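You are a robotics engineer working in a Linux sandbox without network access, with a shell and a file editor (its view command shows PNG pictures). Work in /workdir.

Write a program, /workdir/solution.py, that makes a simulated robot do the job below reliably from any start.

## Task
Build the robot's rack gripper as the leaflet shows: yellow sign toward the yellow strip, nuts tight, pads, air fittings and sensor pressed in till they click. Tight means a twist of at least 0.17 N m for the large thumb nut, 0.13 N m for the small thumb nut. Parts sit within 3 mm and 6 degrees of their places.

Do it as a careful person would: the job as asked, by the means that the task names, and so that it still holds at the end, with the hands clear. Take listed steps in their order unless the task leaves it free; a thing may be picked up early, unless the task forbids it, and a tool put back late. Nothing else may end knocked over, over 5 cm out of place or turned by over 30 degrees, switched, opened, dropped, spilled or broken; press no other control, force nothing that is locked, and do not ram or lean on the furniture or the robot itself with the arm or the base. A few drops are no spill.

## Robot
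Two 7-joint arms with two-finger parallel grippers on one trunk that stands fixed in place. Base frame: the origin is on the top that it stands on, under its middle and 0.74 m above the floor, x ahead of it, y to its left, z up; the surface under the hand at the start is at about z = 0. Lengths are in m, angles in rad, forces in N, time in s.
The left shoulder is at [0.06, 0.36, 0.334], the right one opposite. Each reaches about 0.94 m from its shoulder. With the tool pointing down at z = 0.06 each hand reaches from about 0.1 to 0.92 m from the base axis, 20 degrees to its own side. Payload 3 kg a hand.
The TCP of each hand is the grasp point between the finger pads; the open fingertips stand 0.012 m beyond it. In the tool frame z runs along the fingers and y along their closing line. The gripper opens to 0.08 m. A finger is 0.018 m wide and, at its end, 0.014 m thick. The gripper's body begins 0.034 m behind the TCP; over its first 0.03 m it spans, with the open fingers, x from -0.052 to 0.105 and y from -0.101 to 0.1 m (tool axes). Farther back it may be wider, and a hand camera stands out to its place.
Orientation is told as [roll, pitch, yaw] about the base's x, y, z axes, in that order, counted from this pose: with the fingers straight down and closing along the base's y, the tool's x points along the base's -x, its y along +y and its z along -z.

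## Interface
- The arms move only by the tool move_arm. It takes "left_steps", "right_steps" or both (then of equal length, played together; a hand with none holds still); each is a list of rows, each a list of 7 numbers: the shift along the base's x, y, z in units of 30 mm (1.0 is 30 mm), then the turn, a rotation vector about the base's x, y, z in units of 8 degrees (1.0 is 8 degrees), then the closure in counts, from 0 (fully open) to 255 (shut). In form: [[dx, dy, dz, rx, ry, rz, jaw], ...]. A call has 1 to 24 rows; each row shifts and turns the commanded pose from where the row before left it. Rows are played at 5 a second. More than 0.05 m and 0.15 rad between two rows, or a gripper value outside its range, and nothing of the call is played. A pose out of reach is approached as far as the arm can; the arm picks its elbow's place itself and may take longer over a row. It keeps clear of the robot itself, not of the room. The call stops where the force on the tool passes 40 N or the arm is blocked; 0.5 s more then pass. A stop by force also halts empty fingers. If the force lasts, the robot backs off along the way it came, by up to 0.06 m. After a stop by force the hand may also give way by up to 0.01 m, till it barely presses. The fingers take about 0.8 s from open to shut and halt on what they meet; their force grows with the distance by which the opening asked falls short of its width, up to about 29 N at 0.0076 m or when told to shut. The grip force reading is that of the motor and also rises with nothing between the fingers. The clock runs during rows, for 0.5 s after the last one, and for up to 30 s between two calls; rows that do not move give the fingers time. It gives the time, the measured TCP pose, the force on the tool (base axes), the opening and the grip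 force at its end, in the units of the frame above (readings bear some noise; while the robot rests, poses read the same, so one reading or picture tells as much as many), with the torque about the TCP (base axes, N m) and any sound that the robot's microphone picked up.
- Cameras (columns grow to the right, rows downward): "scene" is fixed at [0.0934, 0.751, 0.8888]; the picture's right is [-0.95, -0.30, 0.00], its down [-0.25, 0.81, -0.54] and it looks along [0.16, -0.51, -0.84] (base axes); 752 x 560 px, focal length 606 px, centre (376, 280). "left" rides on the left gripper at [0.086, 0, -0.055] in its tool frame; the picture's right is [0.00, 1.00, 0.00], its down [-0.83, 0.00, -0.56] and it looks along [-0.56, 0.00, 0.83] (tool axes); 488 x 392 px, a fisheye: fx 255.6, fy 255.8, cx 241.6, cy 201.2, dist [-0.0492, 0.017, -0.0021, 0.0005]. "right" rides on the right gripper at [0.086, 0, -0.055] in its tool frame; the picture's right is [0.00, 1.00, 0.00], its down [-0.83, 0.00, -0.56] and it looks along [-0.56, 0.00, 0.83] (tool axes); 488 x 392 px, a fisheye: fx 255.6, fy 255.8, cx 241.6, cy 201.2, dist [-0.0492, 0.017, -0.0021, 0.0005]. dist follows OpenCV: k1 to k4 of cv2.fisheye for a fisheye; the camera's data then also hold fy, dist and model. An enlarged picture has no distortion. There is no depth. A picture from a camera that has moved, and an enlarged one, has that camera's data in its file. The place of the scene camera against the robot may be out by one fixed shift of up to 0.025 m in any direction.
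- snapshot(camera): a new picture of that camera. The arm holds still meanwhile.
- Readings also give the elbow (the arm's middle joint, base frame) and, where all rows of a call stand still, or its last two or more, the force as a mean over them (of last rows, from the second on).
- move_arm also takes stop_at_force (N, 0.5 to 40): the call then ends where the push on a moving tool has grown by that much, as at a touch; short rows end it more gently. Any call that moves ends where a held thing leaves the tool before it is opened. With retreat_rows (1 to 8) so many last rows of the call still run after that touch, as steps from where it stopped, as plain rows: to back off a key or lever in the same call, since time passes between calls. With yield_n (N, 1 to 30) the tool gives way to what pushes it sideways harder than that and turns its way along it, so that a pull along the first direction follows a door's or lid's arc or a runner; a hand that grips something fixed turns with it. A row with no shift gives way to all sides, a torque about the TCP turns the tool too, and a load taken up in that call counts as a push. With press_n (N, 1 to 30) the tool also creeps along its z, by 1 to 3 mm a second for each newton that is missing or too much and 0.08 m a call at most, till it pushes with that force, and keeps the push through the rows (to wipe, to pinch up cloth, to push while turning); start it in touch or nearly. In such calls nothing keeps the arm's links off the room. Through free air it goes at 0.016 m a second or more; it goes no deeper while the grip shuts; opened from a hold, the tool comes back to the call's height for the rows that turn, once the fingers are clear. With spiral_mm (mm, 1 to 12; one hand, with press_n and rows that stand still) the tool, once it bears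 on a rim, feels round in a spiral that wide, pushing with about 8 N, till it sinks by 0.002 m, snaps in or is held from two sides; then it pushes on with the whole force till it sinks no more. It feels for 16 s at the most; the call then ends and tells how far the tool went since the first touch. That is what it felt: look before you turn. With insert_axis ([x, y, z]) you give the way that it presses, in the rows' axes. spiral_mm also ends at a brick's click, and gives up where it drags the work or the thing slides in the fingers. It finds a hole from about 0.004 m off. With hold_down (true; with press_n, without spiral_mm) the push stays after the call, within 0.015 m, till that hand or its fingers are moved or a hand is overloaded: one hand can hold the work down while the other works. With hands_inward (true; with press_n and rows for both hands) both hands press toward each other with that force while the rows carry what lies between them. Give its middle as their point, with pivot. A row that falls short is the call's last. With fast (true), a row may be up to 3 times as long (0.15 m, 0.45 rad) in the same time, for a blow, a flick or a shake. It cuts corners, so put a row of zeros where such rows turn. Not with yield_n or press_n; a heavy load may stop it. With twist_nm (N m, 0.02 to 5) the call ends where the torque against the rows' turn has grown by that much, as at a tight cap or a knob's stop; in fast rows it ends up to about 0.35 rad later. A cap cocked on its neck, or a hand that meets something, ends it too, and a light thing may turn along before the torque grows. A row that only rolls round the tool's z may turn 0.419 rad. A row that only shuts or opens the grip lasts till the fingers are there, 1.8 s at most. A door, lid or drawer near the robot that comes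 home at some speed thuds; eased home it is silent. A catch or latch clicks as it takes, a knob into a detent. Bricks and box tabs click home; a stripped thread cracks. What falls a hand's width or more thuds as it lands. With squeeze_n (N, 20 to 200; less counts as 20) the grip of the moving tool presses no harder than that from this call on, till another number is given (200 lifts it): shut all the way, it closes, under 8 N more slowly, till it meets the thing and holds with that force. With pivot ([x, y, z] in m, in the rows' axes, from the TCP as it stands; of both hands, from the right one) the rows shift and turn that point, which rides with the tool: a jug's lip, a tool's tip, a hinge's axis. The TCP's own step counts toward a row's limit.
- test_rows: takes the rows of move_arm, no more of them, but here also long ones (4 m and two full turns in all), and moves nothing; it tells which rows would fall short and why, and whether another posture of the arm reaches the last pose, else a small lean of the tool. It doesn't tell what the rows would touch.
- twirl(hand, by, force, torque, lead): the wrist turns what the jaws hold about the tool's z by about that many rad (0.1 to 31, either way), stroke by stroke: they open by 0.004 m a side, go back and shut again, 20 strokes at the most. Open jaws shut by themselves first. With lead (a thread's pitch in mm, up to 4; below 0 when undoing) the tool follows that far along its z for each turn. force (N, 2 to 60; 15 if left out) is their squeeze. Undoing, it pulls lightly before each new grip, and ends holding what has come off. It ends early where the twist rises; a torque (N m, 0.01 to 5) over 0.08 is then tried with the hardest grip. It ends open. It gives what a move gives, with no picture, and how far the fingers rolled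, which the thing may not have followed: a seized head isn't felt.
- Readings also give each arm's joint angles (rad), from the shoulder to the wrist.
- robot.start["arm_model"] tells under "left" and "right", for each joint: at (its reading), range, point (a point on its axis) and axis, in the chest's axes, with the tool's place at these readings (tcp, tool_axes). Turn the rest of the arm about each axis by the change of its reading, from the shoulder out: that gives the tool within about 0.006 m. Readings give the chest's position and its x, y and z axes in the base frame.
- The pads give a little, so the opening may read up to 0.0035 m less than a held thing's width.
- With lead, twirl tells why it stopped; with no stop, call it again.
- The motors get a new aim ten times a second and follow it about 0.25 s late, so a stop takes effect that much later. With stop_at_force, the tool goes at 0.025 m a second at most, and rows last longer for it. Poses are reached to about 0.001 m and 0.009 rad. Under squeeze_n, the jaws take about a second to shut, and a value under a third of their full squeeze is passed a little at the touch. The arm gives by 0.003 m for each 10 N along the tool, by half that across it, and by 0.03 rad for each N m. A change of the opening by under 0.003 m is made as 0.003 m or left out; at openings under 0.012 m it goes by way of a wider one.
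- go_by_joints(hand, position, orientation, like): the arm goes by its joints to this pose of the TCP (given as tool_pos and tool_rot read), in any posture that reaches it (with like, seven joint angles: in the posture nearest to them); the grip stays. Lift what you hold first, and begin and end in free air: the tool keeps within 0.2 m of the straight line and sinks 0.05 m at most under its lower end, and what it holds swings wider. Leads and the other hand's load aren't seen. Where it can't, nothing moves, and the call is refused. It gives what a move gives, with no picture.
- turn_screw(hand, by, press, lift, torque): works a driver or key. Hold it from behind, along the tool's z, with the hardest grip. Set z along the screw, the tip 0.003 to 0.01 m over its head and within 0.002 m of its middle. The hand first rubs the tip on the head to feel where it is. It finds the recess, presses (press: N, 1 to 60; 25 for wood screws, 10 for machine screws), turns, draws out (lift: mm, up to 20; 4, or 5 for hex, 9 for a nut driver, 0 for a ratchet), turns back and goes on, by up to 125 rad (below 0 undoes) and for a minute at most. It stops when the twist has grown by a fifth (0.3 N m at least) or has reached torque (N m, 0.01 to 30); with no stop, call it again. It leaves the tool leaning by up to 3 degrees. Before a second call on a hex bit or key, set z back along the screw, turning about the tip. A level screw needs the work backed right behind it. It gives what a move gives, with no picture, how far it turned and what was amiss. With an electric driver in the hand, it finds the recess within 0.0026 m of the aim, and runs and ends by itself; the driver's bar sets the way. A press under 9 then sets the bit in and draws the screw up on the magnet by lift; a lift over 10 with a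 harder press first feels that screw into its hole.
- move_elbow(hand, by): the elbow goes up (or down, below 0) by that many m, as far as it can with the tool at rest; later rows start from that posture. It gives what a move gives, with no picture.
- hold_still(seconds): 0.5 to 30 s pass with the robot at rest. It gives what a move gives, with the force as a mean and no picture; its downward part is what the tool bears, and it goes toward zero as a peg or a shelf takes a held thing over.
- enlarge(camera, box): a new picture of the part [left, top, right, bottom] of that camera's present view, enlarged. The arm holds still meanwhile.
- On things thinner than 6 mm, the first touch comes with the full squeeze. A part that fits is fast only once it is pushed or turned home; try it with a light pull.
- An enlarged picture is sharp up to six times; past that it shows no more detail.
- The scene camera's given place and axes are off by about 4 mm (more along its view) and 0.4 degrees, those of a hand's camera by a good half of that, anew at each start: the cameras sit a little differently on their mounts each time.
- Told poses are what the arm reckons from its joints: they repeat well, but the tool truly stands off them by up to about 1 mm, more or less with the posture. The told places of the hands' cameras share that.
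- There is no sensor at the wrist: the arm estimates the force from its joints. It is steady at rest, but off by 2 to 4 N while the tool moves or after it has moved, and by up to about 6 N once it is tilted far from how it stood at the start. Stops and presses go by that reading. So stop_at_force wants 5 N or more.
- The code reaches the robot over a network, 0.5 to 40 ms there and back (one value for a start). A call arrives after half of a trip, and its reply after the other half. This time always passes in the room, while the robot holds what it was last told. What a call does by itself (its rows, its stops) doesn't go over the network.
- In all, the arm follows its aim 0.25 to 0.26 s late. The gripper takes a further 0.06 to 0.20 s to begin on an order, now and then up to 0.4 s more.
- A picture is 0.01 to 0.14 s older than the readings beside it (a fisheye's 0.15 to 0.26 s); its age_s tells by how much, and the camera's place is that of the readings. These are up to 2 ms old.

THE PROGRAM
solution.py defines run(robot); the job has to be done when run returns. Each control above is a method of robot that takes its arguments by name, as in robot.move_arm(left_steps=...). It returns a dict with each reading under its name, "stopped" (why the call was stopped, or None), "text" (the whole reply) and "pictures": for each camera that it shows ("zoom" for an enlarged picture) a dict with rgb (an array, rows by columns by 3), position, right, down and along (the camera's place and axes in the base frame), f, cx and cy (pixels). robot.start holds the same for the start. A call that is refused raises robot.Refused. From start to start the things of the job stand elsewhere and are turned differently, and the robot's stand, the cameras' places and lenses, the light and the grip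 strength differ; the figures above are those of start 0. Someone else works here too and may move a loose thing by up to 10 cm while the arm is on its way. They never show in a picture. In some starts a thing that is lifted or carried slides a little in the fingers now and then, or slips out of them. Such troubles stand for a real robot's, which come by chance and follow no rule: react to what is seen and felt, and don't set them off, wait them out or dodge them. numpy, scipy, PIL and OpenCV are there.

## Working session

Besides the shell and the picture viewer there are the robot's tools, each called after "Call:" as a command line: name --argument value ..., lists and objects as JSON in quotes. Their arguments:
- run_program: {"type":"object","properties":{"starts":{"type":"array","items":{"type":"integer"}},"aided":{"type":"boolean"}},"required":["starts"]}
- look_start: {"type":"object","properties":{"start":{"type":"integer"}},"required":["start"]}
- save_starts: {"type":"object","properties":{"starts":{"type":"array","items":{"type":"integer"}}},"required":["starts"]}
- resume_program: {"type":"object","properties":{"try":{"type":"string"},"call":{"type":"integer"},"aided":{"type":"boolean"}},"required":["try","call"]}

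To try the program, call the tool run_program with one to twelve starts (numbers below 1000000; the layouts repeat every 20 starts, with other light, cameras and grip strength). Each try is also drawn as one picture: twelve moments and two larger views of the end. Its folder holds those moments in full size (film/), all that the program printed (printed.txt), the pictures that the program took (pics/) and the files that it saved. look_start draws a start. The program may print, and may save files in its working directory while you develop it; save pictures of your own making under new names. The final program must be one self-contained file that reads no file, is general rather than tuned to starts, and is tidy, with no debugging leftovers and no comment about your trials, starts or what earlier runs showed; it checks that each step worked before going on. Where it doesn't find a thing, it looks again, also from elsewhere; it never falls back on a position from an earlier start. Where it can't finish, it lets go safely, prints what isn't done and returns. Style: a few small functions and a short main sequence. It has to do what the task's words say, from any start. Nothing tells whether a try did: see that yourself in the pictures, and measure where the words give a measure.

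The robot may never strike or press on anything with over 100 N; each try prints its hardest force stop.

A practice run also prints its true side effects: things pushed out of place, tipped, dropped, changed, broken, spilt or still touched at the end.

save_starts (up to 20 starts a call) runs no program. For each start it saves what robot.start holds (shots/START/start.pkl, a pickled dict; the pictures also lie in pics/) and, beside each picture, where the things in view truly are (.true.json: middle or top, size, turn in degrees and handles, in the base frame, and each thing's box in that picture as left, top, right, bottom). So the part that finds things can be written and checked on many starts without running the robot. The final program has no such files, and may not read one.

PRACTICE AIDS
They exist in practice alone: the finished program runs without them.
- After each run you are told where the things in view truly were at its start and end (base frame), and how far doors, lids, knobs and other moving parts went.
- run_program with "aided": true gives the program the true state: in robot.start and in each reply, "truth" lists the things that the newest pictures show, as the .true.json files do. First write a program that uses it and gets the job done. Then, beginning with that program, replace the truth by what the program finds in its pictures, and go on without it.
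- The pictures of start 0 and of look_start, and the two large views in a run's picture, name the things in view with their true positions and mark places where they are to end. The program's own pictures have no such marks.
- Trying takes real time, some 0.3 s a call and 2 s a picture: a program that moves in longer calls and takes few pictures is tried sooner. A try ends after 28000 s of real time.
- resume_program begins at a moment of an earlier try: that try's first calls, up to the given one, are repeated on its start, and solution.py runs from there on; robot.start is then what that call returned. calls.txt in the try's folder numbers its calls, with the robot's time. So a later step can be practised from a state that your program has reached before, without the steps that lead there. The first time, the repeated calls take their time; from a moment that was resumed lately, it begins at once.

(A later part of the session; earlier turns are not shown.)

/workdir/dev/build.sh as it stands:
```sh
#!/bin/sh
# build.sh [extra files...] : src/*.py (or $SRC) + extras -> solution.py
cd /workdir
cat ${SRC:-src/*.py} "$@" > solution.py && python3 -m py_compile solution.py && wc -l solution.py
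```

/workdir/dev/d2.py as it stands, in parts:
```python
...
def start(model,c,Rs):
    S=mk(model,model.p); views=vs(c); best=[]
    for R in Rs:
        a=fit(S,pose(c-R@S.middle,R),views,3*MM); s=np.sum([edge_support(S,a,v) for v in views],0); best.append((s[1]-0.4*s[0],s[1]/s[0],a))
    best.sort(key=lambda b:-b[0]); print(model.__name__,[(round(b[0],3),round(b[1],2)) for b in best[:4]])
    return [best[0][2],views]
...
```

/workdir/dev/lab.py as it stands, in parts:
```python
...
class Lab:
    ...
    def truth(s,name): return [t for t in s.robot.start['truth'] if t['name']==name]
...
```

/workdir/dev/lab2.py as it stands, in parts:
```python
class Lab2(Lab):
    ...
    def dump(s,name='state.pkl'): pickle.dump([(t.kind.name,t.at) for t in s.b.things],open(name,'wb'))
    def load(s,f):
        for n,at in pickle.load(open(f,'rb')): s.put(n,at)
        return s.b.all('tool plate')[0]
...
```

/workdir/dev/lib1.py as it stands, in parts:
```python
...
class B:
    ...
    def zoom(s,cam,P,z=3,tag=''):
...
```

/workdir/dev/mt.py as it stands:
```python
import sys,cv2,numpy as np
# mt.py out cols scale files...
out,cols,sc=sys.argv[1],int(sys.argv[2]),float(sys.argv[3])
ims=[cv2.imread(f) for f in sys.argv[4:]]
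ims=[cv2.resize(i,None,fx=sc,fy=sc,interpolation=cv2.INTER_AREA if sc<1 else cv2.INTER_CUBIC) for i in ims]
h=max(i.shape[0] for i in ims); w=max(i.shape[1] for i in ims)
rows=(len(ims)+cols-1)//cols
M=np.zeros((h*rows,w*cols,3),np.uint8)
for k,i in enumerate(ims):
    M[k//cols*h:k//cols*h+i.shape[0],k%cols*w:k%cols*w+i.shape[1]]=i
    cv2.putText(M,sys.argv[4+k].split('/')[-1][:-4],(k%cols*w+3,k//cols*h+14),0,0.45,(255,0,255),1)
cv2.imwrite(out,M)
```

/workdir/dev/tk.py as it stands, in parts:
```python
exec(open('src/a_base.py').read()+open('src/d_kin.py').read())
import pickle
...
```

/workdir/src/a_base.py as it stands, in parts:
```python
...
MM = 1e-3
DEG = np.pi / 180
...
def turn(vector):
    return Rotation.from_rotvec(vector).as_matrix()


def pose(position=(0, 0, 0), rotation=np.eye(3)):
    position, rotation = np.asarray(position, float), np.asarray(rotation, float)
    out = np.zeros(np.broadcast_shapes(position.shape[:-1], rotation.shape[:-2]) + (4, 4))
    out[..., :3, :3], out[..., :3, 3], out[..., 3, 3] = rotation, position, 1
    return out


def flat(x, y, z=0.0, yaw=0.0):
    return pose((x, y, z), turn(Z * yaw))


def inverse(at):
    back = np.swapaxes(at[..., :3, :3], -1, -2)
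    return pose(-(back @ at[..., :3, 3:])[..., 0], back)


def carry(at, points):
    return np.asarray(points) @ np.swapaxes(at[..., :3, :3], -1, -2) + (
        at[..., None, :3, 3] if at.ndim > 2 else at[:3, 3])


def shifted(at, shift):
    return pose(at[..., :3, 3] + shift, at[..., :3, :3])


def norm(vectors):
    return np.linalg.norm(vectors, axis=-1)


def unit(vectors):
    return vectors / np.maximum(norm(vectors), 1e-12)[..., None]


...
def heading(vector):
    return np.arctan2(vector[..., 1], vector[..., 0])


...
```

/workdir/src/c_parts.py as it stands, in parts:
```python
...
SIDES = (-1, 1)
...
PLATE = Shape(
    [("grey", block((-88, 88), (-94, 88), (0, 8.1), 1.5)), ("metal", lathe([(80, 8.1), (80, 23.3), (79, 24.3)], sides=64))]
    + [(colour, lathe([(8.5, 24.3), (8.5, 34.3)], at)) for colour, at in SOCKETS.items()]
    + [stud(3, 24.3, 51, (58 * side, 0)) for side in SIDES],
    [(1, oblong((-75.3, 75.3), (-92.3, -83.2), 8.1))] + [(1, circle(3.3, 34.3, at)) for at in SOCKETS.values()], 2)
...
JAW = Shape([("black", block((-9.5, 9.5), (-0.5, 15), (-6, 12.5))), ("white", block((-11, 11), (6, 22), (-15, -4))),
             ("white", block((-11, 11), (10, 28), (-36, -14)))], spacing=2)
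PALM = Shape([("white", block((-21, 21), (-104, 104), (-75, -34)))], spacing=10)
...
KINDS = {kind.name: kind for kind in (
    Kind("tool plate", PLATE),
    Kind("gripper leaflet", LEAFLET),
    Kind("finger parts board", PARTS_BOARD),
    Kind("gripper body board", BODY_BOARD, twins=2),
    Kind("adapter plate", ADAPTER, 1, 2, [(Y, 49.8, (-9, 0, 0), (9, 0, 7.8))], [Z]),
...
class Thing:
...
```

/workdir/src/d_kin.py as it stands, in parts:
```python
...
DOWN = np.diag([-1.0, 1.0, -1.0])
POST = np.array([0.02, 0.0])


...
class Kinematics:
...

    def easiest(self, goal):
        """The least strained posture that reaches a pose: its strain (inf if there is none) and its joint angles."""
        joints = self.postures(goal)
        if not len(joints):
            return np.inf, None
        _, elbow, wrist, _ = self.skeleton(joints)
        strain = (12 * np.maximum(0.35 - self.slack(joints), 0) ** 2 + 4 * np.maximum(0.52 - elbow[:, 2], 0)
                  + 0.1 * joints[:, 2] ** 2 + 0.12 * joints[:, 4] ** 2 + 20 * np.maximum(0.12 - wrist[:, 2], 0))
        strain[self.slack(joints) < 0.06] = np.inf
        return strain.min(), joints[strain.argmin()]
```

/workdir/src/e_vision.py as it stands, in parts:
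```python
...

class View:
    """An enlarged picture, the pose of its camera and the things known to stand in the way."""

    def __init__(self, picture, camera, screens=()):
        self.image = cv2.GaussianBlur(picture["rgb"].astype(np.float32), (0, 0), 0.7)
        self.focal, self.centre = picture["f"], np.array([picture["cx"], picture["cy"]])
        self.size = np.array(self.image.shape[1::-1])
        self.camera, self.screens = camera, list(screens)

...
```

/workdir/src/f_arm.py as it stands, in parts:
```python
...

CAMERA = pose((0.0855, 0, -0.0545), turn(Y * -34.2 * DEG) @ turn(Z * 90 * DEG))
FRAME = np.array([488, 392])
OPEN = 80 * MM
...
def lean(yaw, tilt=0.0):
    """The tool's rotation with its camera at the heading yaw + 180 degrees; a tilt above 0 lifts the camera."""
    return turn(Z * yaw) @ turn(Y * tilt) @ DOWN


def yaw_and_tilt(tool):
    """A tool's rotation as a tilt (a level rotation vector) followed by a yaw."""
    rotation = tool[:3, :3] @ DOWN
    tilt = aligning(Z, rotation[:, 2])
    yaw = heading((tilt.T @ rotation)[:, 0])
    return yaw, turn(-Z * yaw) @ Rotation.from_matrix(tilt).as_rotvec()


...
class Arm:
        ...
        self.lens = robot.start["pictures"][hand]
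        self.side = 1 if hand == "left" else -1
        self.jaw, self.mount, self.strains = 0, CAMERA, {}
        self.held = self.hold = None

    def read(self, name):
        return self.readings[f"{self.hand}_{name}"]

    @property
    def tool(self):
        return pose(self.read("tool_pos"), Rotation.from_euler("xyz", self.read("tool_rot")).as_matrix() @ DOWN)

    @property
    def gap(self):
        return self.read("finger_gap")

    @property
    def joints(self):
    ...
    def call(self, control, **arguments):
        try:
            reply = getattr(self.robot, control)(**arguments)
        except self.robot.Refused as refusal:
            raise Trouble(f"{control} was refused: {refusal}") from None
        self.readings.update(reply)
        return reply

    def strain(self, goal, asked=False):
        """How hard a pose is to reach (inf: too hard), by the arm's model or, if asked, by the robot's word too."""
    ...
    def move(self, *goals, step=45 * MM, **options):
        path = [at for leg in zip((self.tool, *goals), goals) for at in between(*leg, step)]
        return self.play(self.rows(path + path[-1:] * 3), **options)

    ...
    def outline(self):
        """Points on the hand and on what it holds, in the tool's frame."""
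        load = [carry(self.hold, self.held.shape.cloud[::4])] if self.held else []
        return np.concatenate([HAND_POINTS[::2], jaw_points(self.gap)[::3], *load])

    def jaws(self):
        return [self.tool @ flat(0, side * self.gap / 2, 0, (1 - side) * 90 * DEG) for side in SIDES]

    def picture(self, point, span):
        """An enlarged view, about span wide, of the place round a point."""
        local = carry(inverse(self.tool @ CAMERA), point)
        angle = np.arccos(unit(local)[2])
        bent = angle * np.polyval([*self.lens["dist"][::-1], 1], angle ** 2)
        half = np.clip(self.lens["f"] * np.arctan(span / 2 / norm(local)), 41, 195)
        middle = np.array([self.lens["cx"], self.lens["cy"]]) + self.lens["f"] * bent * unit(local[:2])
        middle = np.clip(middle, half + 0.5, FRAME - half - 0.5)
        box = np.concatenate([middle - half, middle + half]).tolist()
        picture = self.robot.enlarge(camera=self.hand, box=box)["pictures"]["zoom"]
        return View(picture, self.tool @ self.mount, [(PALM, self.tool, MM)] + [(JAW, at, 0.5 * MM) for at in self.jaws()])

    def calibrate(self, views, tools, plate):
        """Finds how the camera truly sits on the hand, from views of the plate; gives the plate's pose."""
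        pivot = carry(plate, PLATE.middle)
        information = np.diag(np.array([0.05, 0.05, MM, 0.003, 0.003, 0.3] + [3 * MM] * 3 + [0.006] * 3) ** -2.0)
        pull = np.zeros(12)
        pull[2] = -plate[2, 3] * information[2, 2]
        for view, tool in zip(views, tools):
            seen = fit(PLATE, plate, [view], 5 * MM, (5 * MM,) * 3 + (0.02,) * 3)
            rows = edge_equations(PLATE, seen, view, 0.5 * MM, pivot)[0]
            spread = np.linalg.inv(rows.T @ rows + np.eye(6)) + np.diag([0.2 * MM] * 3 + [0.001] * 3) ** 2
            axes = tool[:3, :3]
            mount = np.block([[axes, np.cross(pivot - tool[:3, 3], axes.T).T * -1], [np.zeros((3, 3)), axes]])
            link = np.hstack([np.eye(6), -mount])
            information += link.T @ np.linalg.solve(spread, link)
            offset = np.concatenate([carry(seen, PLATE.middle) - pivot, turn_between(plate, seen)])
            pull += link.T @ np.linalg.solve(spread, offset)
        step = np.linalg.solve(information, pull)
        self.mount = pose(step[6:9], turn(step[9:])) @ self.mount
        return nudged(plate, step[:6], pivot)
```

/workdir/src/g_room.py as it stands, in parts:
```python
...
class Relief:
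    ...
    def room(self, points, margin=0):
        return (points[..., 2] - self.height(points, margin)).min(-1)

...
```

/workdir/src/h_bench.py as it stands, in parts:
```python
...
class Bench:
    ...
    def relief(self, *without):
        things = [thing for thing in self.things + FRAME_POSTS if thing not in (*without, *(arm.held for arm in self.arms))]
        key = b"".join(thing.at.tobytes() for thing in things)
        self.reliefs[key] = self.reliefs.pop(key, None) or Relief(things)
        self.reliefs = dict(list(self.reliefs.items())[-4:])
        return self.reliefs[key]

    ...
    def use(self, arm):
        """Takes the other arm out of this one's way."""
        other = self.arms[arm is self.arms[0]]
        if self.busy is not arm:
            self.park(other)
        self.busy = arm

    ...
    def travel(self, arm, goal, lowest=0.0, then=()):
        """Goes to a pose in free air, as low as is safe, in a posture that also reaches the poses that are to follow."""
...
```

View /workdir/dev/a.png

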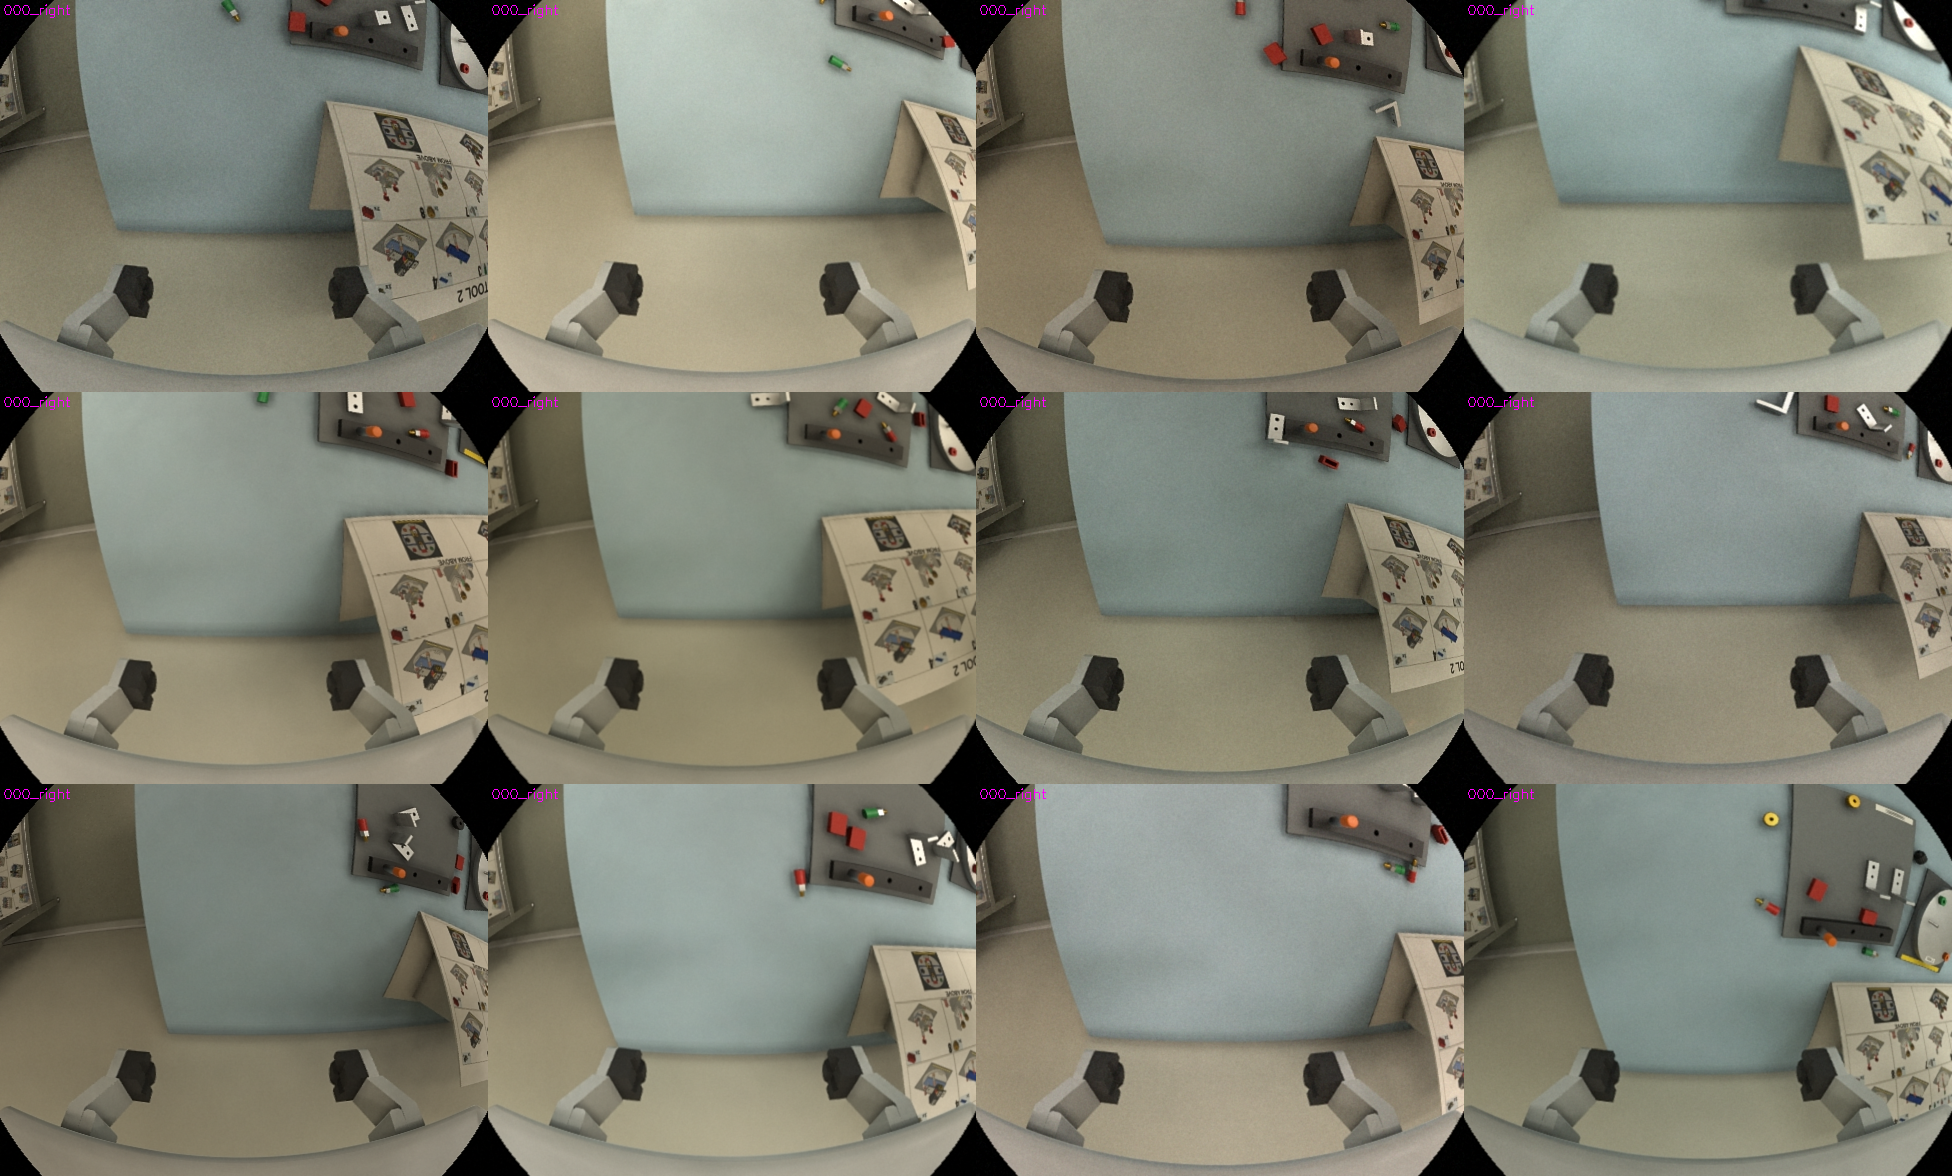

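```bash
cd /workdir && for f in 006 021 028 033; do cat runs/013_start0/pics/${f}_zoom.json; echo; done; python3 -c "
from PIL import Image
import glob
print({Image.open(f).size for f in glob.glob('runs/013_start0/pics/*zoom.png')})"; cat shots/3/pics/000_scene.true.json | head -c 2500; python3 dev/mt.py dev/a.png 4 0.65 $(for i in 0 1 2 3 4 5 6 7 8 9 10 11; do ls shots/$i/pics/*scene*.png; done)
```

```text
{"position": [0.3789, 0.1936, 0.2766], "right": [-0.0003, 1.0, -0.0035], "down": [1.0, 0.0003, 0.0047], "along": [0.0047, -0.0035, -1.0], "f": 438.1, "cx": 241.6, "cy": 243.4, "age_s": 0.174}
{"position": [0.425, 0.5113, 0.1167], "right": [0.9566, -0.2913, -0.0008], "down": [-0.2407, -0.792, 0.5611], "along": [-0.1641, -0.5367, -0.8277], "f": 244.8, "cx": 243.9, "cy": 176.7, "age_s": 0.16}
{"position": [0.4243, 0.5127, 0.1364], "right": [0.959, -0.2836, -0.0017], "down": [-0.2323, -0.7889, 0.569], "along": [-0.1626, -0.5452, -0.8224], "f": 200.3, "cx": 243.6, "cy": 217.8, "age_s": 0.16}
{"position": [0.373, 0.2788, 0.1245], "right": [0.9918, 0.1275, -0.0024], "down": [0.1069, -0.821, 0.5609], "along": [0.0695, -0.5565, -0.828], "f": 199.0, "cx": 247.4, "cy": 219.0, "age_s": 0.167}
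{(488, 488)}
{"time_s": 0.0, "things": [{"name": "tool plate", "centre": [0.322, 0.153, 0.026], "size": [0.176, 0.182, 0.051], "yaw": -90.0, "tilt": 0, "foot_top_z": [0.0, 0.051], "box": [253, 268, 381, 352]}, {"name": "adapter plate", "centre": [0.395, 0.385, 0.022], "size": [0.146, 0.05, 0.008], "yaw": -93.0, "tilt": 0, "foot_top_z": [0.018, 0.026], "box": [189, 358, 264, 443]}, {"name": "gripper body", "centre": [0.272, 0.484, 0.041], "size": [0.14, 0.1, 0.059], "yaw": 139.0, "tilt": 0, "foot_top_z": [0.011, 0.07], "box": [247, 428, 337, 520]}, {"name": "gripper finger", "centre": [0.287, 0.052, 0.022], "size": [0.02, 0.046, 0.047], "yaw": -81.0, "tilt": 56, "foot_top_z": [0.0, 0.043], "box": [338, 264, 365, 276]}, {"name": "gripper finger", "centre": [0.395, 0.013, 0.035], "size": [0.02, 0.046, 0.047], "yaw": 89.0, "tilt": 0, "foot_top_z": [0.011, 0.058], "box": [288, 234, 314, 261]}, {"name": "large thumb nut", "centre": [0.229, 0.006, 0.02], "size": [0.024, 0.024, 0.018], "yaw": -31.0, "tilt": 0, "foot_top_z": [0.011, 0.029], "box": [381, 252, 394, 266]}, {"name": "small thumb nut", "centre": [0.216, -0.183, 0.019], "size": [0.019, 0.019, 0.016], "yaw": -176.0, "tilt": 0, "foot_top_z": [0.011, 0.027], "box": [404, 204, 413, 214]}, {"name": "finger pad", "centre": [0.392, -0.214, 0.01], "size": [0.027, 0.013, 0.02], "yaw": 16.0, "tilt": 180, "foot_top_z": [0.0, 0.02], "box": [325, 192, 338, 203]}, {"name": "finger pad", "centre": [0.311, -0.049, 0.018], "size": [0.027, 0.013, 0.02], "yaw": 18.0, "tilt": 90, "foot_top_z": [0.011, 0.024], "box": [344, 234, 358, 246]}, {"name": "green air fitting", "centre": [0.294, -0.127, 0.018], "size": [0.014, 0.014, 0.035], "yaw": 139.0, "tilt": 91, "foot_top_z": [0.011, 0.025], "box": [361, 215, 375, 227]}, {"name": "red air fitting",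 "centre": [0.36, -0.062, 0.018], "size": [0.014, 0.014, 0.035], "yaw": -64.0, "tilt": 91, "foot_top_z": [0.011, 0.025], "box": [323, 227, 332, 240]}, {"name": "rack sensor", "centre": [0.404, -0.144, 0.043], "size": [0.013, 0.013, 0.055], "yaw": -89.0, "tilt": 0, "foot_top_z": [0.015, 0.07], "box": [312, 188, 320, 210]}, {"name": "gripper leaflet", "centre": [0.577, 0.117, 0.133], "size": [0.42, 0.193, 0.265], "yaw": -94.0, "tilt": 0, "foot_top_z": [0.0, 0.265], "box": [40, 98, 281, 374]}, {"name": "finger parts board", "centre": [0.311, -0.085, 0.012], "size": [0.22, 0.23, 0.024], "yaw": -89.0, "tilt": 0, "foot_top_z": [0.0, 0.024], "box": [284, 201, 418, 274]}]}
```

View /workdir/dev/a.png

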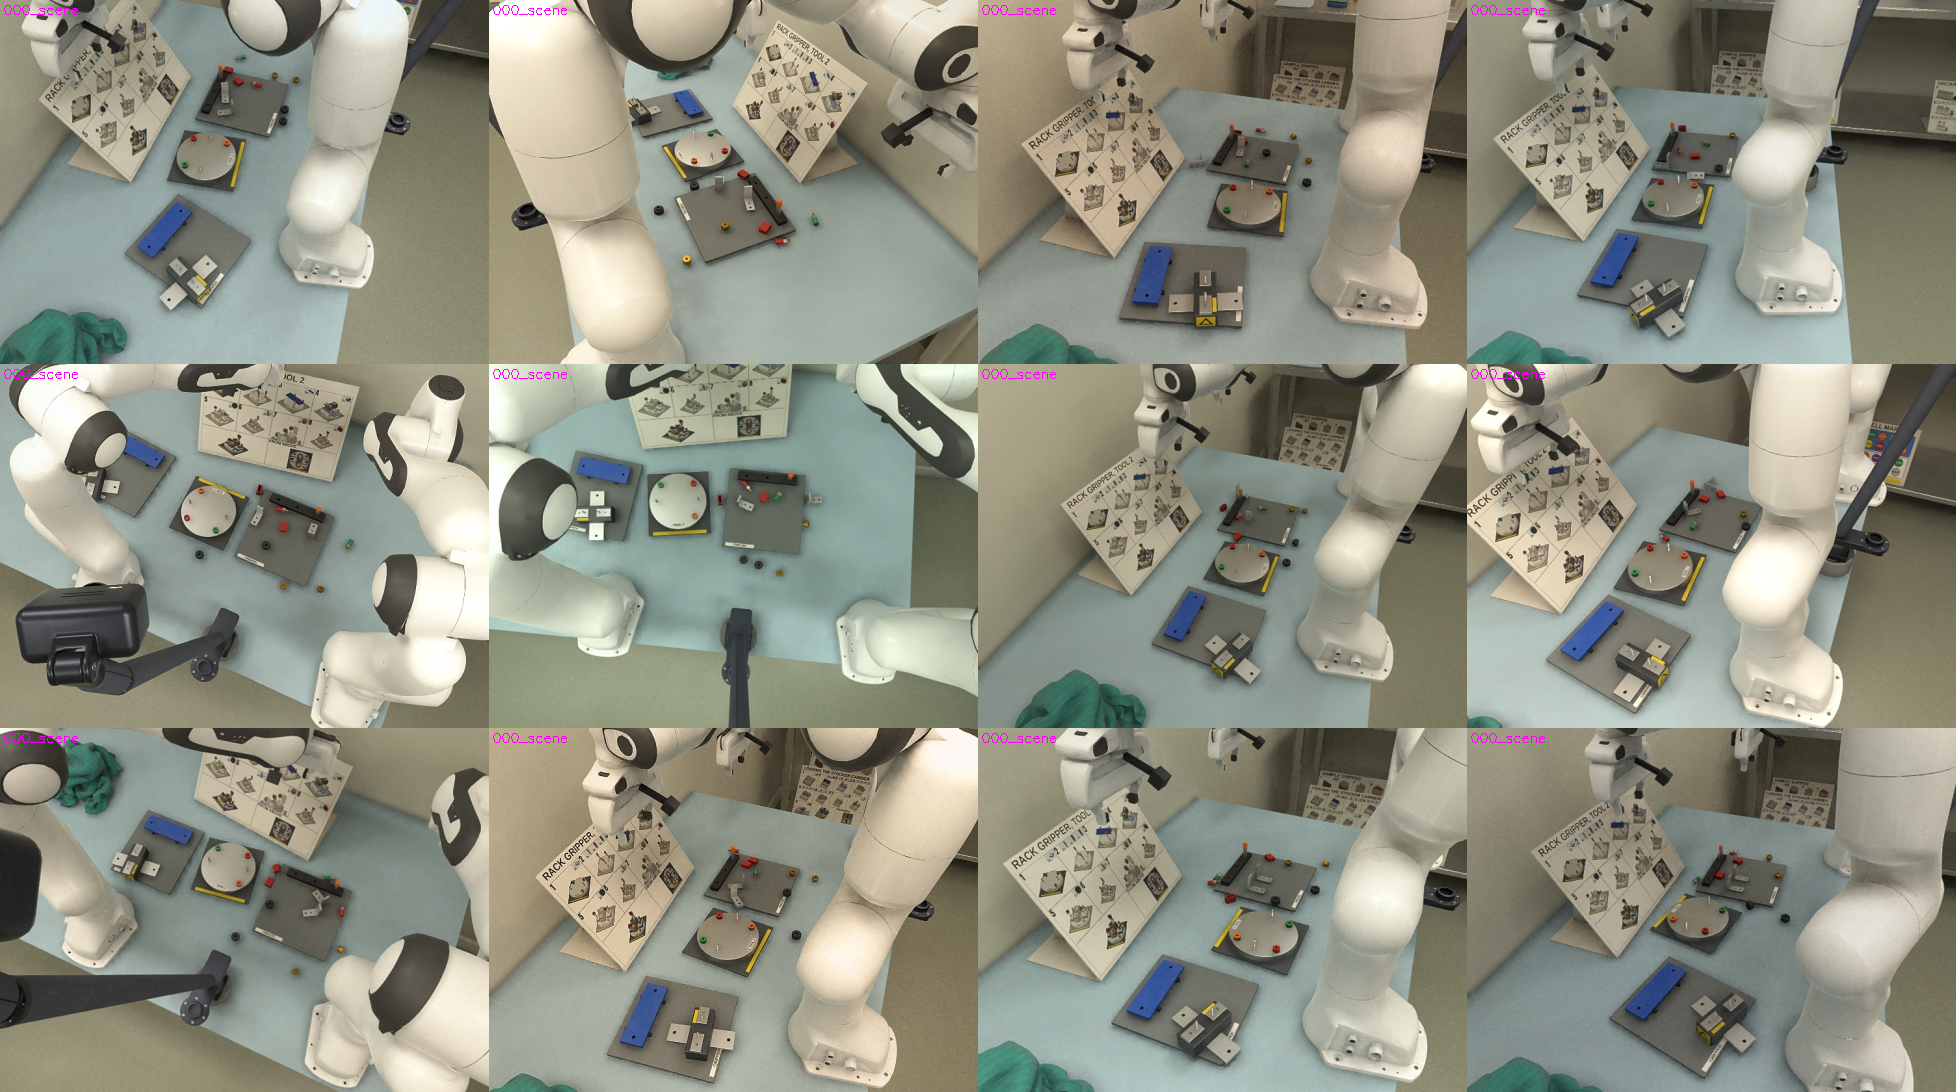

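```bash
cd /workdir && df -h . | tail -1 && python3 - <<'EOF'
import re
s=open('src/f_arm.py').read()
old=s[s.index("    def jaws(self):"):s.index("    def calibrate(")]
new='''    def picture(self, point, span):
        """An enlarged view, about span wide, of the place round a point."""
        local = carry(inverse(self.tool @ CAMERA), point)
        angle = np.arccos(unit(local)[2])
        bent = angle * np.polyval([*self.lens["dist"][::-1], 1], angle ** 2)
        half = np.clip(self.lens["f"] * np.arctan(span / 2 / norm(local)), 41, 195)
        middle = np.array([self.lens["cx"], self.lens["cy"]]) + self.lens["f"] * bent * unit(local[:2])
        middle = np.clip(middle, half + 0.5, FRAME - half - 0.5)
        box = np.concatenate([middle - half, middle + half]).tolist()
        return View(self.call("enlarge", camera=self.hand, box=box)["pictures"]["zoom"], self.mount, self.gap)

'''
s=s.replace(old,new)
s=s.replace('CAMERA = pose((0.0855, 0, -0.0545), turn(Y * -34.2 * DEG) @ turn(Z * 90 * DEG))\n','')
s=s.replace("def calibrate(self, views, tools, plate):","def calibrate(self, views, plate):")
s=s.replace("for view, tool in zip(views, tools):","for view in views:").replace("axes = tool[:3, :3]","axes = view.tool[:3, :3]").replace("pivot - tool[:3, 3], axes.T","pivot - view.tool[:3, 3], axes.T")
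s=s.replace('''        self.mount = pose(step[6:9], turn(step[9:])) @ self.mount
''','''        self.mount = pose(step[6:9], turn(step[9:])) @ self.mount
        for view in views:
            view.camera = view.tool @ self.mount
''')
s=s.replace('''def yaw_and_tilt(''','''def aimed(point, yaw, tilt, distance):
    """The tool pose from which the camera looks straight at a point."""
    rotation = lean(yaw, tilt)
    return pose(point - rotation @ (CAMERA[:3, 3] + distance * CAMERA[:3, 2]), rotation)


def yaw_and_tilt(''')
open('src/f_arm.py','w').write(s)
s=open('src/e_vision.py').read()
old=s[s.index("class View:"):s.index("    @property\n    def eye")]
new='''CAMERA_SLANT = 34.2 * DEG
CAMERA = pose((0.0855, 0, -0.0545), turn(Y * -CAMERA_SLANT) @ turn(Z * 90 * DEG))


class View:
    """An enlarged picture, the poses of its camera and tool, and the things known to stand in the way."""

    def __init__(self, picture, mount, gap):
        self.image = cv2.GaussianBlur(picture["rgb"].astype(np.float32), (0, 0), 0.7)
        self.focal, self.centre = picture["f"], np.array([picture["cx"], picture["cy"]])
        self.size = np.array(self.image.shape[1::-1])
        axes = Rotation.from_matrix(np.array([picture[axis] for axis in ("right", "down", "along")]).T).as_matrix()
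        self.tool = pose(picture["position"], axes) @ inverse(CAMERA)
        self.camera = self.tool @ mount
        jaws = [self.tool @ flat(0, side * gap / 2, 0, (1 - side) * 90 * DEG) for side in SIDES]
        self.screens = [(PALM, self.tool, MM)] + [(JAW, at, 0.5 * MM) for at in jaws]

'''
s=s.replace(old,new)
open('src/e_vision.py','w').write(s)
s=open('src/d_kin.py').read()
s=s.replace("POST = np.array([0.02, 0.0])\n","").replace("min(-1)\n\n\n    def easiest","min(-1)\n\n    def easiest")
open('src/d_kin.py','w').write(s)
EOF
cat >> src/h_bench.py <<'EOF'

    def outlooks(self, arm, point, distance, count):
        """Tool poses for one view of a point from above and for some slanting views from all round it."""
        middle = heading(point - arm.kinematics.shoulder) - arm.side * 45 * DEG
        rings = [[aimed(point, middle + yaw, tilt, distance) for yaw in np.arange(-160, 161, 20) * DEG]
                 for tilt in (CAMERA_SLANT, 0)]
        above, round_it = [[at for at in ring if arm.strain(at) < 1.2
                            and self.relief().room(carry(at, arm.outline()), 7) > 15 * MM] for ring in rings]
        picked = np.unique(np.round((np.arange(count) + 0.3) / (count - 0.4) * (len(round_it) - 1)).astype(int))
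        return sorted(above, key=arm.strain)[:1] + [round_it[index] for index in picked if round_it]

    def nearest_arm(self, point):
        return min(self.arms, key=lambda arm: norm(point - arm.kinematics.shoulder) + 0.15 * (arm is not self.busy))

    def look_round(self, arm, point, span, distance, count):
        self.use(arm)
        views = []
        for at in self.outlooks(arm, point, distance, count):
            self.travel(arm, at)
            views.append(arm.picture(point, span))
        return views
EOF
cat > dev/y1.py <<'EOF'

import json
def run(robot):
    b=Bench(robot); L,R=b.arms; log=[]; truth={}
    def note(ts):
        for t in ts:
            if not any(o['name']==t['name'] and norm(np.array(o['centre'])-t['centre'])<0.004 for o in truth.values()): truth[len(truth)]=t
    note(robot.start['truth'])
    orig=Arm.picture
    def picture(self,point,span):
        v=orig(self,point,span); log.append(dict(tag=tag,hand=self.hand,gap=self.gap,point=list(map(float,point)),span=span)); note(self.readings['truth']); return v
    Arm.picture=picture
    T=lambda n:[t for t in truth.values() if t['name']==n]
    for a in b.arms: a.move(shifted(a.tool,Z*0.05))
    tag='tile'
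    for a,y in ((R,-0.25),(R,0.1),(L,0.45)):
        b.use(a); b.travel(a,aimed(np.array([0.40,y,0]),0,CAMERA_SLANT,0.42),0.33); a.picture(np.array([0.32,y,0]),0.48)
        if y==0.1:
            b.travel(a,aimed(np.array([0.52,y,0]),0,0.2,0.52),0.33); a.picture(np.array([0.52,y,0]),0.8)
    t=T('gripper leaflet')[0]; b.things.append(Thing(KINDS['gripper leaflet'],flat(*t['centre'][:2],0,t['yaw']*DEG)))
    t=T('tool plate')[0]; plate=flat(*t['centre'][:2],0,t['yaw']*DEG)@flat(0,0.003); b.things.append(Thing(KINDS['tool plate'],plate))
    try:
        for a in (L,R):
            tag='cal'; a.calibrate(b.look_round(a,carry(plate,PLATE.middle),0.25,0.25,3),plate)
            if a is L:
                for n in ('adapter plate','gripper body'):
                    tag=n; b.look_round(L,np.array(T(n)[0]['centre']),0.2,0.25,2)
        pts=np.array([t['centre'] for t in truth.values() if max(t['size'])<0.06]); k=0
        while len(pts):
            p=pts[np.argmin(pts[:,1])]; near=norm((pts-p)[:,:2])<0.085
            c=(pts[near].min(0)+pts[near].max(0))/2; c[2]=0.015; pts=pts[norm((pts-c)[:,:2])>0.046] if (norm((p-c)[:2])<=0.046) else pts[~near]
            tag=f'spot{k}'; k+=1; b.look_round(R,c,0.15,0.23,2)
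    except Trouble as e: print('TROUBLE',e)
    json.dump(dict(log=log,truth=list(truth.values())),open('log.json','w'),default=lambda o:o.tolist())
    print(len(log),'pictures',b.arms[0].readings['time_s'])
EOF
dev/build.sh dev/y1.py
```

```text
/dev/vda        252G  1.8G   80G   3% /
947 solution.py
```

Call:
run_program --starts '[2,3,8,10]' --aided true

```text
start 2: the program crashed; ended at 111 s after 69 calls; force stops 0; side effects: none; picture: runs/014_start2/film.png
truly, at the start (base frame, m): tool plate middle [0.307, 0.194, 0.026], turned -83.0 degrees; adapter plate middle [0.435, 0.474, 0.022], turned -77.0 degrees; gripper body middle [0.312, 0.503, 0.041], turned -159.0 degrees; gripper finger middle [0.397, -0.038, 0.035], turned -171.0 degrees; gripper finger middle [0.512, 0.036, 0.01], turned -148.0 degrees; large thumb nut middle [0.32, -0.051, 0.02], turned 167.0 degrees; small thumb nut middle [0.196, -0.066, 0.008], turned 66.0 degrees; finger pad middle [0.443, -0.16, 0.013], turned 33.0 degrees; large thumb nut middle [0.185, 0.047, 0.009], turned -75.0 degrees; small thumb nut middle [0.264, -0.196, 0.009], turned 43.0 degrees; finger pad middle [0.406, -0.098, 0.018], turned 32.0 degrees; green air fitting middle [0.363, 0.014, 0.018], turned -170.0 degrees; red air fitting middle [0.373, -0.206, 0.007], turned -89.0 degrees; rack sensor middle [0.444, -0.1, 0.043], turned -90.0 degrees; gripper leaflet middle [0.644, 0.239, 0.133], turned -89.0 degrees; finger parts board middle [0.352, -0.04, 0.012], turned -90.0 degrees
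truly, at the end (base frame, m): tool plate middle [0.307, 0.194, 0.026], turned -83.0 degrees; adapter plate middle [0.435, 0.474, 0.022], turned -77.0 degrees; gripper body middle [0.312, 0.503, 0.041], turned -159.0 degrees; gripper finger middle [0.397, -0.038, 0.035], turned -171.0 degrees; gripper finger middle [0.512, 0.036, 0.01], turned -148.0 degrees; small thumb nut middle [0.196, -0.066, 0.008], turned 66.0 degrees; finger pad middle [0.443, -0.16, 0.013], turned 33.0 degrees; large thumb nut middle [0.185, 0.047, 0.009], turned -75.0 degrees; small thumb nut middle [0.264, -0.196, 0.009], turned 43.0 degrees; finger pad middle [0.406, -0.098, 0.018], turned 32.0 degrees; green air fitting middle [0.363, 0.014, 0.018], turned -170.0 degrees; red air fitting middle [0.373, -0.206, 0.007], turned -89.0 degrees; rack sensor middle [0.444, -0.1, 0.043], turned -90.0 degrees; gripper body board middle [0.367, 0.457, 0.009], turned -77.0 degrees; gripper leaflet middle [0.644, 0.239, 0.133], turned -89.0 degrees; finger parts board middle [0.352, -0.04, 0.012], turned -90.0 degrees
Traceback (most recent call last):
  File "solution.py", line 940, in run
    pts=np.array([t['centre'] for t in truth.values() if max(t['size'])<0.06]); k=0
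                                                             ~^^^^^^^^
KeyError: 'size'

start 3: the program crashed; ended at 105 s after 70 calls; force stops 0; side effects: none; picture: runs/014_start3/film.png
truly, at the start (base frame, m): tool plate middle [0.322, 0.153, 0.026], turned -90.0 degrees; adapter plate middle [0.395, 0.385, 0.022], turned -93.0 degrees; gripper body middle [0.272, 0.484, 0.041], turned 139.0 degrees; gripper finger middle [0.287, 0.052, 0.022], turned -81.0 degrees; gripper finger middle [0.395, 0.013, 0.035], turned 89.0 degrees; large thumb nut middle [0.229, 0.006, 0.02], turned -31.0 degrees; small thumb nut middle [0.216, -0.183, 0.019], turned -176.0 degrees; finger pad middle [0.392, -0.214, 0.01], turned 16.0 degrees; finger pad middle [0.311, -0.049, 0.018], turned 18.0 degrees; green air fitting middle [0.294, -0.127, 0.018], turned 139.0 degrees; red air fitting middle [0.36, -0.062, 0.018], turned -64.0 degrees; rack sensor middle [0.404, -0.144, 0.043], turned -89.0 degrees; gripper leaflet middle [0.577, 0.117, 0.133], turned -94.0 degrees; finger parts board middle [0.311, -0.085, 0.012], turned -89.0 degrees
truly, at the end (base frame, m): tool plate middle [0.322, 0.153, 0.026], turned -90.0 degrees; adapter plate middle [0.395, 0.385, 0.022], turned -93.0 degrees; gripper body middle [0.272, 0.484, 0.041], turned 139.0 degrees; gripper finger middle [0.287, 0.052, 0.022], turned -81.0 degrees; gripper finger middle [0.395, 0.013, 0.035], turned 89.0 degrees; large thumb nut middle [0.229, 0.006, 0.02], turned -31.0 degrees; small thumb nut middle [0.216, -0.183, 0.019], turned -176.0 degrees; finger pad middle [0.392, -0.214, 0.01], turned 16.0 degrees; large thumb nut middle [0.14, 0.056, 0.009], turned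 32.0 degrees; small thumb nut middle [0.146, -0.188, 0.008], turned -139.0 degrees; finger pad middle [0.311, -0.049, 0.018], turned 18.0 degrees; green air fitting middle [0.294, -0.127, 0.018], turned 139.0 degrees; red air fitting middle [0.36, -0.062, 0.018], turned -64.0 degrees; rack sensor middle [0.404, -0.144, 0.043], turned -89.0 degrees; gripper leaflet middle [0.577, 0.117, 0.133], turned -94.0 degrees; gripper body board middle [0.325, 0.388, 0.009], turned -93.0 degrees
Traceback (most recent call last):
  File "solution.py", line 940, in run
    pts=np.array([t['centre'] for t in truth.values() if max(t['size'])<0.06]); k=0
                                                             ~^^^^^^^^
KeyError: 'size'

start 8: the program crashed; ended at 92 s after 61 calls; force stops 0; side effects: none; picture: runs/014_start8/film.png
truly, at the start (base frame, m): tool plate middle [0.331, 0.11, 0.026], turned -82.0 degrees; adapter plate middle [0.372, 0.33, 0.022], turned -90.0 degrees; gripper body middle [0.231, 0.365, 0.041], turned -84.0 degrees; gripper finger middle [0.354, -0.17, 0.035], turned 148.0 degrees; gripper finger middle [0.301, -0.164, 0.035], turned -149.0 degrees; large thumb nut middle [0.15, 0.002, 0.009], turned -26.0 degrees; small thumb nut middle [0.129, -0.187, 0.008], turned -69.0 degrees; finger pad middle [0.391, -0.021, 0.014], turned -150.0 degrees; large thumb nut middle [0.274, -0.048, 0.02], turned 43.0 degrees; small thumb nut middle [0.237, -0.276, 0.009], turned 0.0 degrees; finger pad middle [0.345, -0.018, 0.007], turned -3.0 degrees; green air fitting middle [0.43, -0.177, 0.007], turned 106.0 degrees; red air fitting middle [0.344, -0.241, 0.018], turned -163.0 degrees; rack sensor middle [0.394, -0.2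, 0.043], turned -90.0 degrees; gripper leaflet middle [0.583, 0.098, 0.133], turned -98.0 degrees; finger parts board middle [0.302, -0.14, 0.012], turned -90.0 degrees
truly, at the end (base frame, m): tool plate middle [0.331, 0.11, 0.026], turned -82.0 degrees; adapter plate middle [0.372, 0.33, 0.022], turned -90.0 degrees; gripper body middle [0.231, 0.365, 0.041], turned -84.0 degrees; gripper finger middle [0.354, -0.17, 0.035], turned 148.0 degrees; gripper finger middle [0.301, -0.164, 0.035], turned -149.0 degrees; large thumb nut middle [0.15, 0.002, 0.009], turned -26.0 degrees; small thumb nut middle [0.129, -0.187, 0.008], turned -69.0 degrees; finger pad middle [0.391, -0.021, 0.014], turned -150.0 degrees; large thumb nut middle [0.274, -0.048, 0.02], turned 43.0 degrees; small thumb nut middle [0.237, -0.276, 0.009], turned 0.0 degrees; finger pad middle [0.345, -0.018, 0.007], turned -3.0 degrees; green air fitting middle [0.43, -0.177, 0.007], turned 106.0 degrees; red air fitting middle [0.344, -0.241, 0.018], turned -163.0 degrees; rack sensor middle [0.394, -0.2, 0.043], turned -90.0 degrees; gripper leaflet middle [0.583, 0.098, 0.133], turned -98.0 degrees; gripper body board middle [0.302, 0.33, 0.009], turned -90.0 degrees
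Traceback (most recent call last):
  File "solution.py", line 940, in run
    pts=np.array([t['centre'] for t in truth.values() if max(t['size'])<0.06]); k=0
                                                             ~^^^^^^^^
KeyError: 'size'

start 10: the program ran to its end; ended at 81 s after 61 calls; force stops 0; side effects: none; picture: runs/014_start10/film.png
truly, at the start (base frame, m): tool plate middle [0.281, 0.195, 0.026], turned 90.0 degrees; adapter plate middle [0.416, 0.44, 0.022], turned -88.0 degrees; gripper body middle [0.283, 0.492, 0.041], turned -18.0 degrees; gripper finger middle [0.355, 0.035, 0.035], turned -90.0 degrees; gripper finger middle [0.355, -0.02, 0.035], turned -90.0 degrees; large thumb nut middle [0.292, 0.066, 0.02], turned -23.0 degrees; small thumb nut middle [0.218, -0.182, 0.009], turned 76.0 degrees; finger pad middle [0.377, -0.132, 0.018], turned -38.0 degrees; large thumb nut middle [0.214, -0.037, 0.009], turned 129.0 degrees; small thumb nut middle [0.316, -0.122, 0.019], turned 38.0 degrees; finger pad middle [0.407, 0.092, 0.01], turned -131.0 degrees; green air fitting middle [0.482, 0.007, 0.007], turned 4.0 degrees; red air fitting middle [0.477, 0.042, 0.011], turned -44.0 degrees; rack sensor middle [0.444, -0.1, 0.043], turned -90.0 degrees; gripper leaflet middle [0.656, 0.261, 0.133], turned -85.0 degrees; finger parts board middle [0.352, -0.04, 0.012], turned -90.0 degrees
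truly, at the end (base frame, m): tool plate middle [0.281, 0.195, 0.026], turned 90.0 degrees; adapter plate middle [0.416, 0.44, 0.022], turned -88.0 degrees; gripper body middle [0.283, 0.492, 0.041], turned -18.0 degrees; gripper finger middle [0.355, 0.035, 0.035], turned -90.0 degrees; gripper finger middle [0.355, -0.02, 0.035], turned -90.0 degrees; large thumb nut middle [0.292, 0.066, 0.02], turned -23.0 degrees; finger pad middle [0.377, -0.132, 0.018], turned -38.0 degrees; large thumb nut middle [0.214, -0.037, 0.009], turned 129.0 degrees; small thumb nut middle [0.316, -0.122, 0.019], turned 38.0 degrees; finger pad middle [0.407, 0.092, 0.01], turned -131.0 degrees; green air fitting middle [0.482, 0.007, 0.007], turned 4.0 degrees; red air fitting middle [0.477, 0.042, 0.011], turned -44.0 degrees; rack sensor middle [0.444, -0.1, 0.043], turned -90.0 degrees
TROUBLE go_by_joints was refused: it found no way there; nothing moved
14 pictures 81.3
```

```bash
cd /workdir && tail -25 runs/014_start10/calls.txt; python3 -c "
import json
d=json.load(open('runs/014_start10/log.json'))
print([t for t in d['truth'] if 'size' not in t]); print([(e['tag'],e['hand']) for e in d['log']])"; python3 dev/mt.py dev/a.png 5 0.8 runs/014_start3/pics/*zoom.png
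```

```text
36 46.5 s enlarge
37 46.6 s test_rows
38 51.9 s move_arm
39 53.0 s move_arm
40 53.0 s enlarge
41 53.0 s test_rows
42 58.4 s move_arm
43 60.3 s move_arm
44 60.3 s enlarge
45 60.5 s test_rows
46 63.2 s move_arm
47 63.2 s enlarge
48 63.2 s test_rows
49 68.6 s move_arm
50 70.5 s move_arm
51 70.6 s enlarge
52 70.6 s test_rows
53 73.5 s move_arm
54 73.5 s enlarge
55 73.5 s test_rows
56 78.8 s move_arm
57 79.8 s move_arm
58 79.9 s test_rows
59 79.9 s test_rows
60 81.3 s move_arm
[{'name': 'teal scrub top', 'centre': [0.484, 0.779, 0.041], 'corners': [[0.377, 0.859, 0.014], [0.393, 0.67, 0.004], [0.616, 0.741, 0.002], [0.538, 0.875, 0.001]], 'top_z': 0.142, 'own_corners': [[0.37, 0.785, 0.002], [0.501, 0.804, 0.001], [0.384, 0.678, 0.006], [0.413, 0.848, 0.001]], 'lies_open': 0.13, 'neck': [0.617, 0.752, 0.003]}]
[('tile', 'right'), ('tile', 'right'), ('tile', 'right'), ('tile', 'left'), ('cal', 'left'), ('cal', 'left'), ('cal', 'left'), ('cal', 'left'), ('adapter plate', 'left'), ('adapter plate', 'left'), ('adapter plate', 'left'), ('gripper body', 'left'), ('gripper body', 'left'), ('gripper body', 'left')]
```

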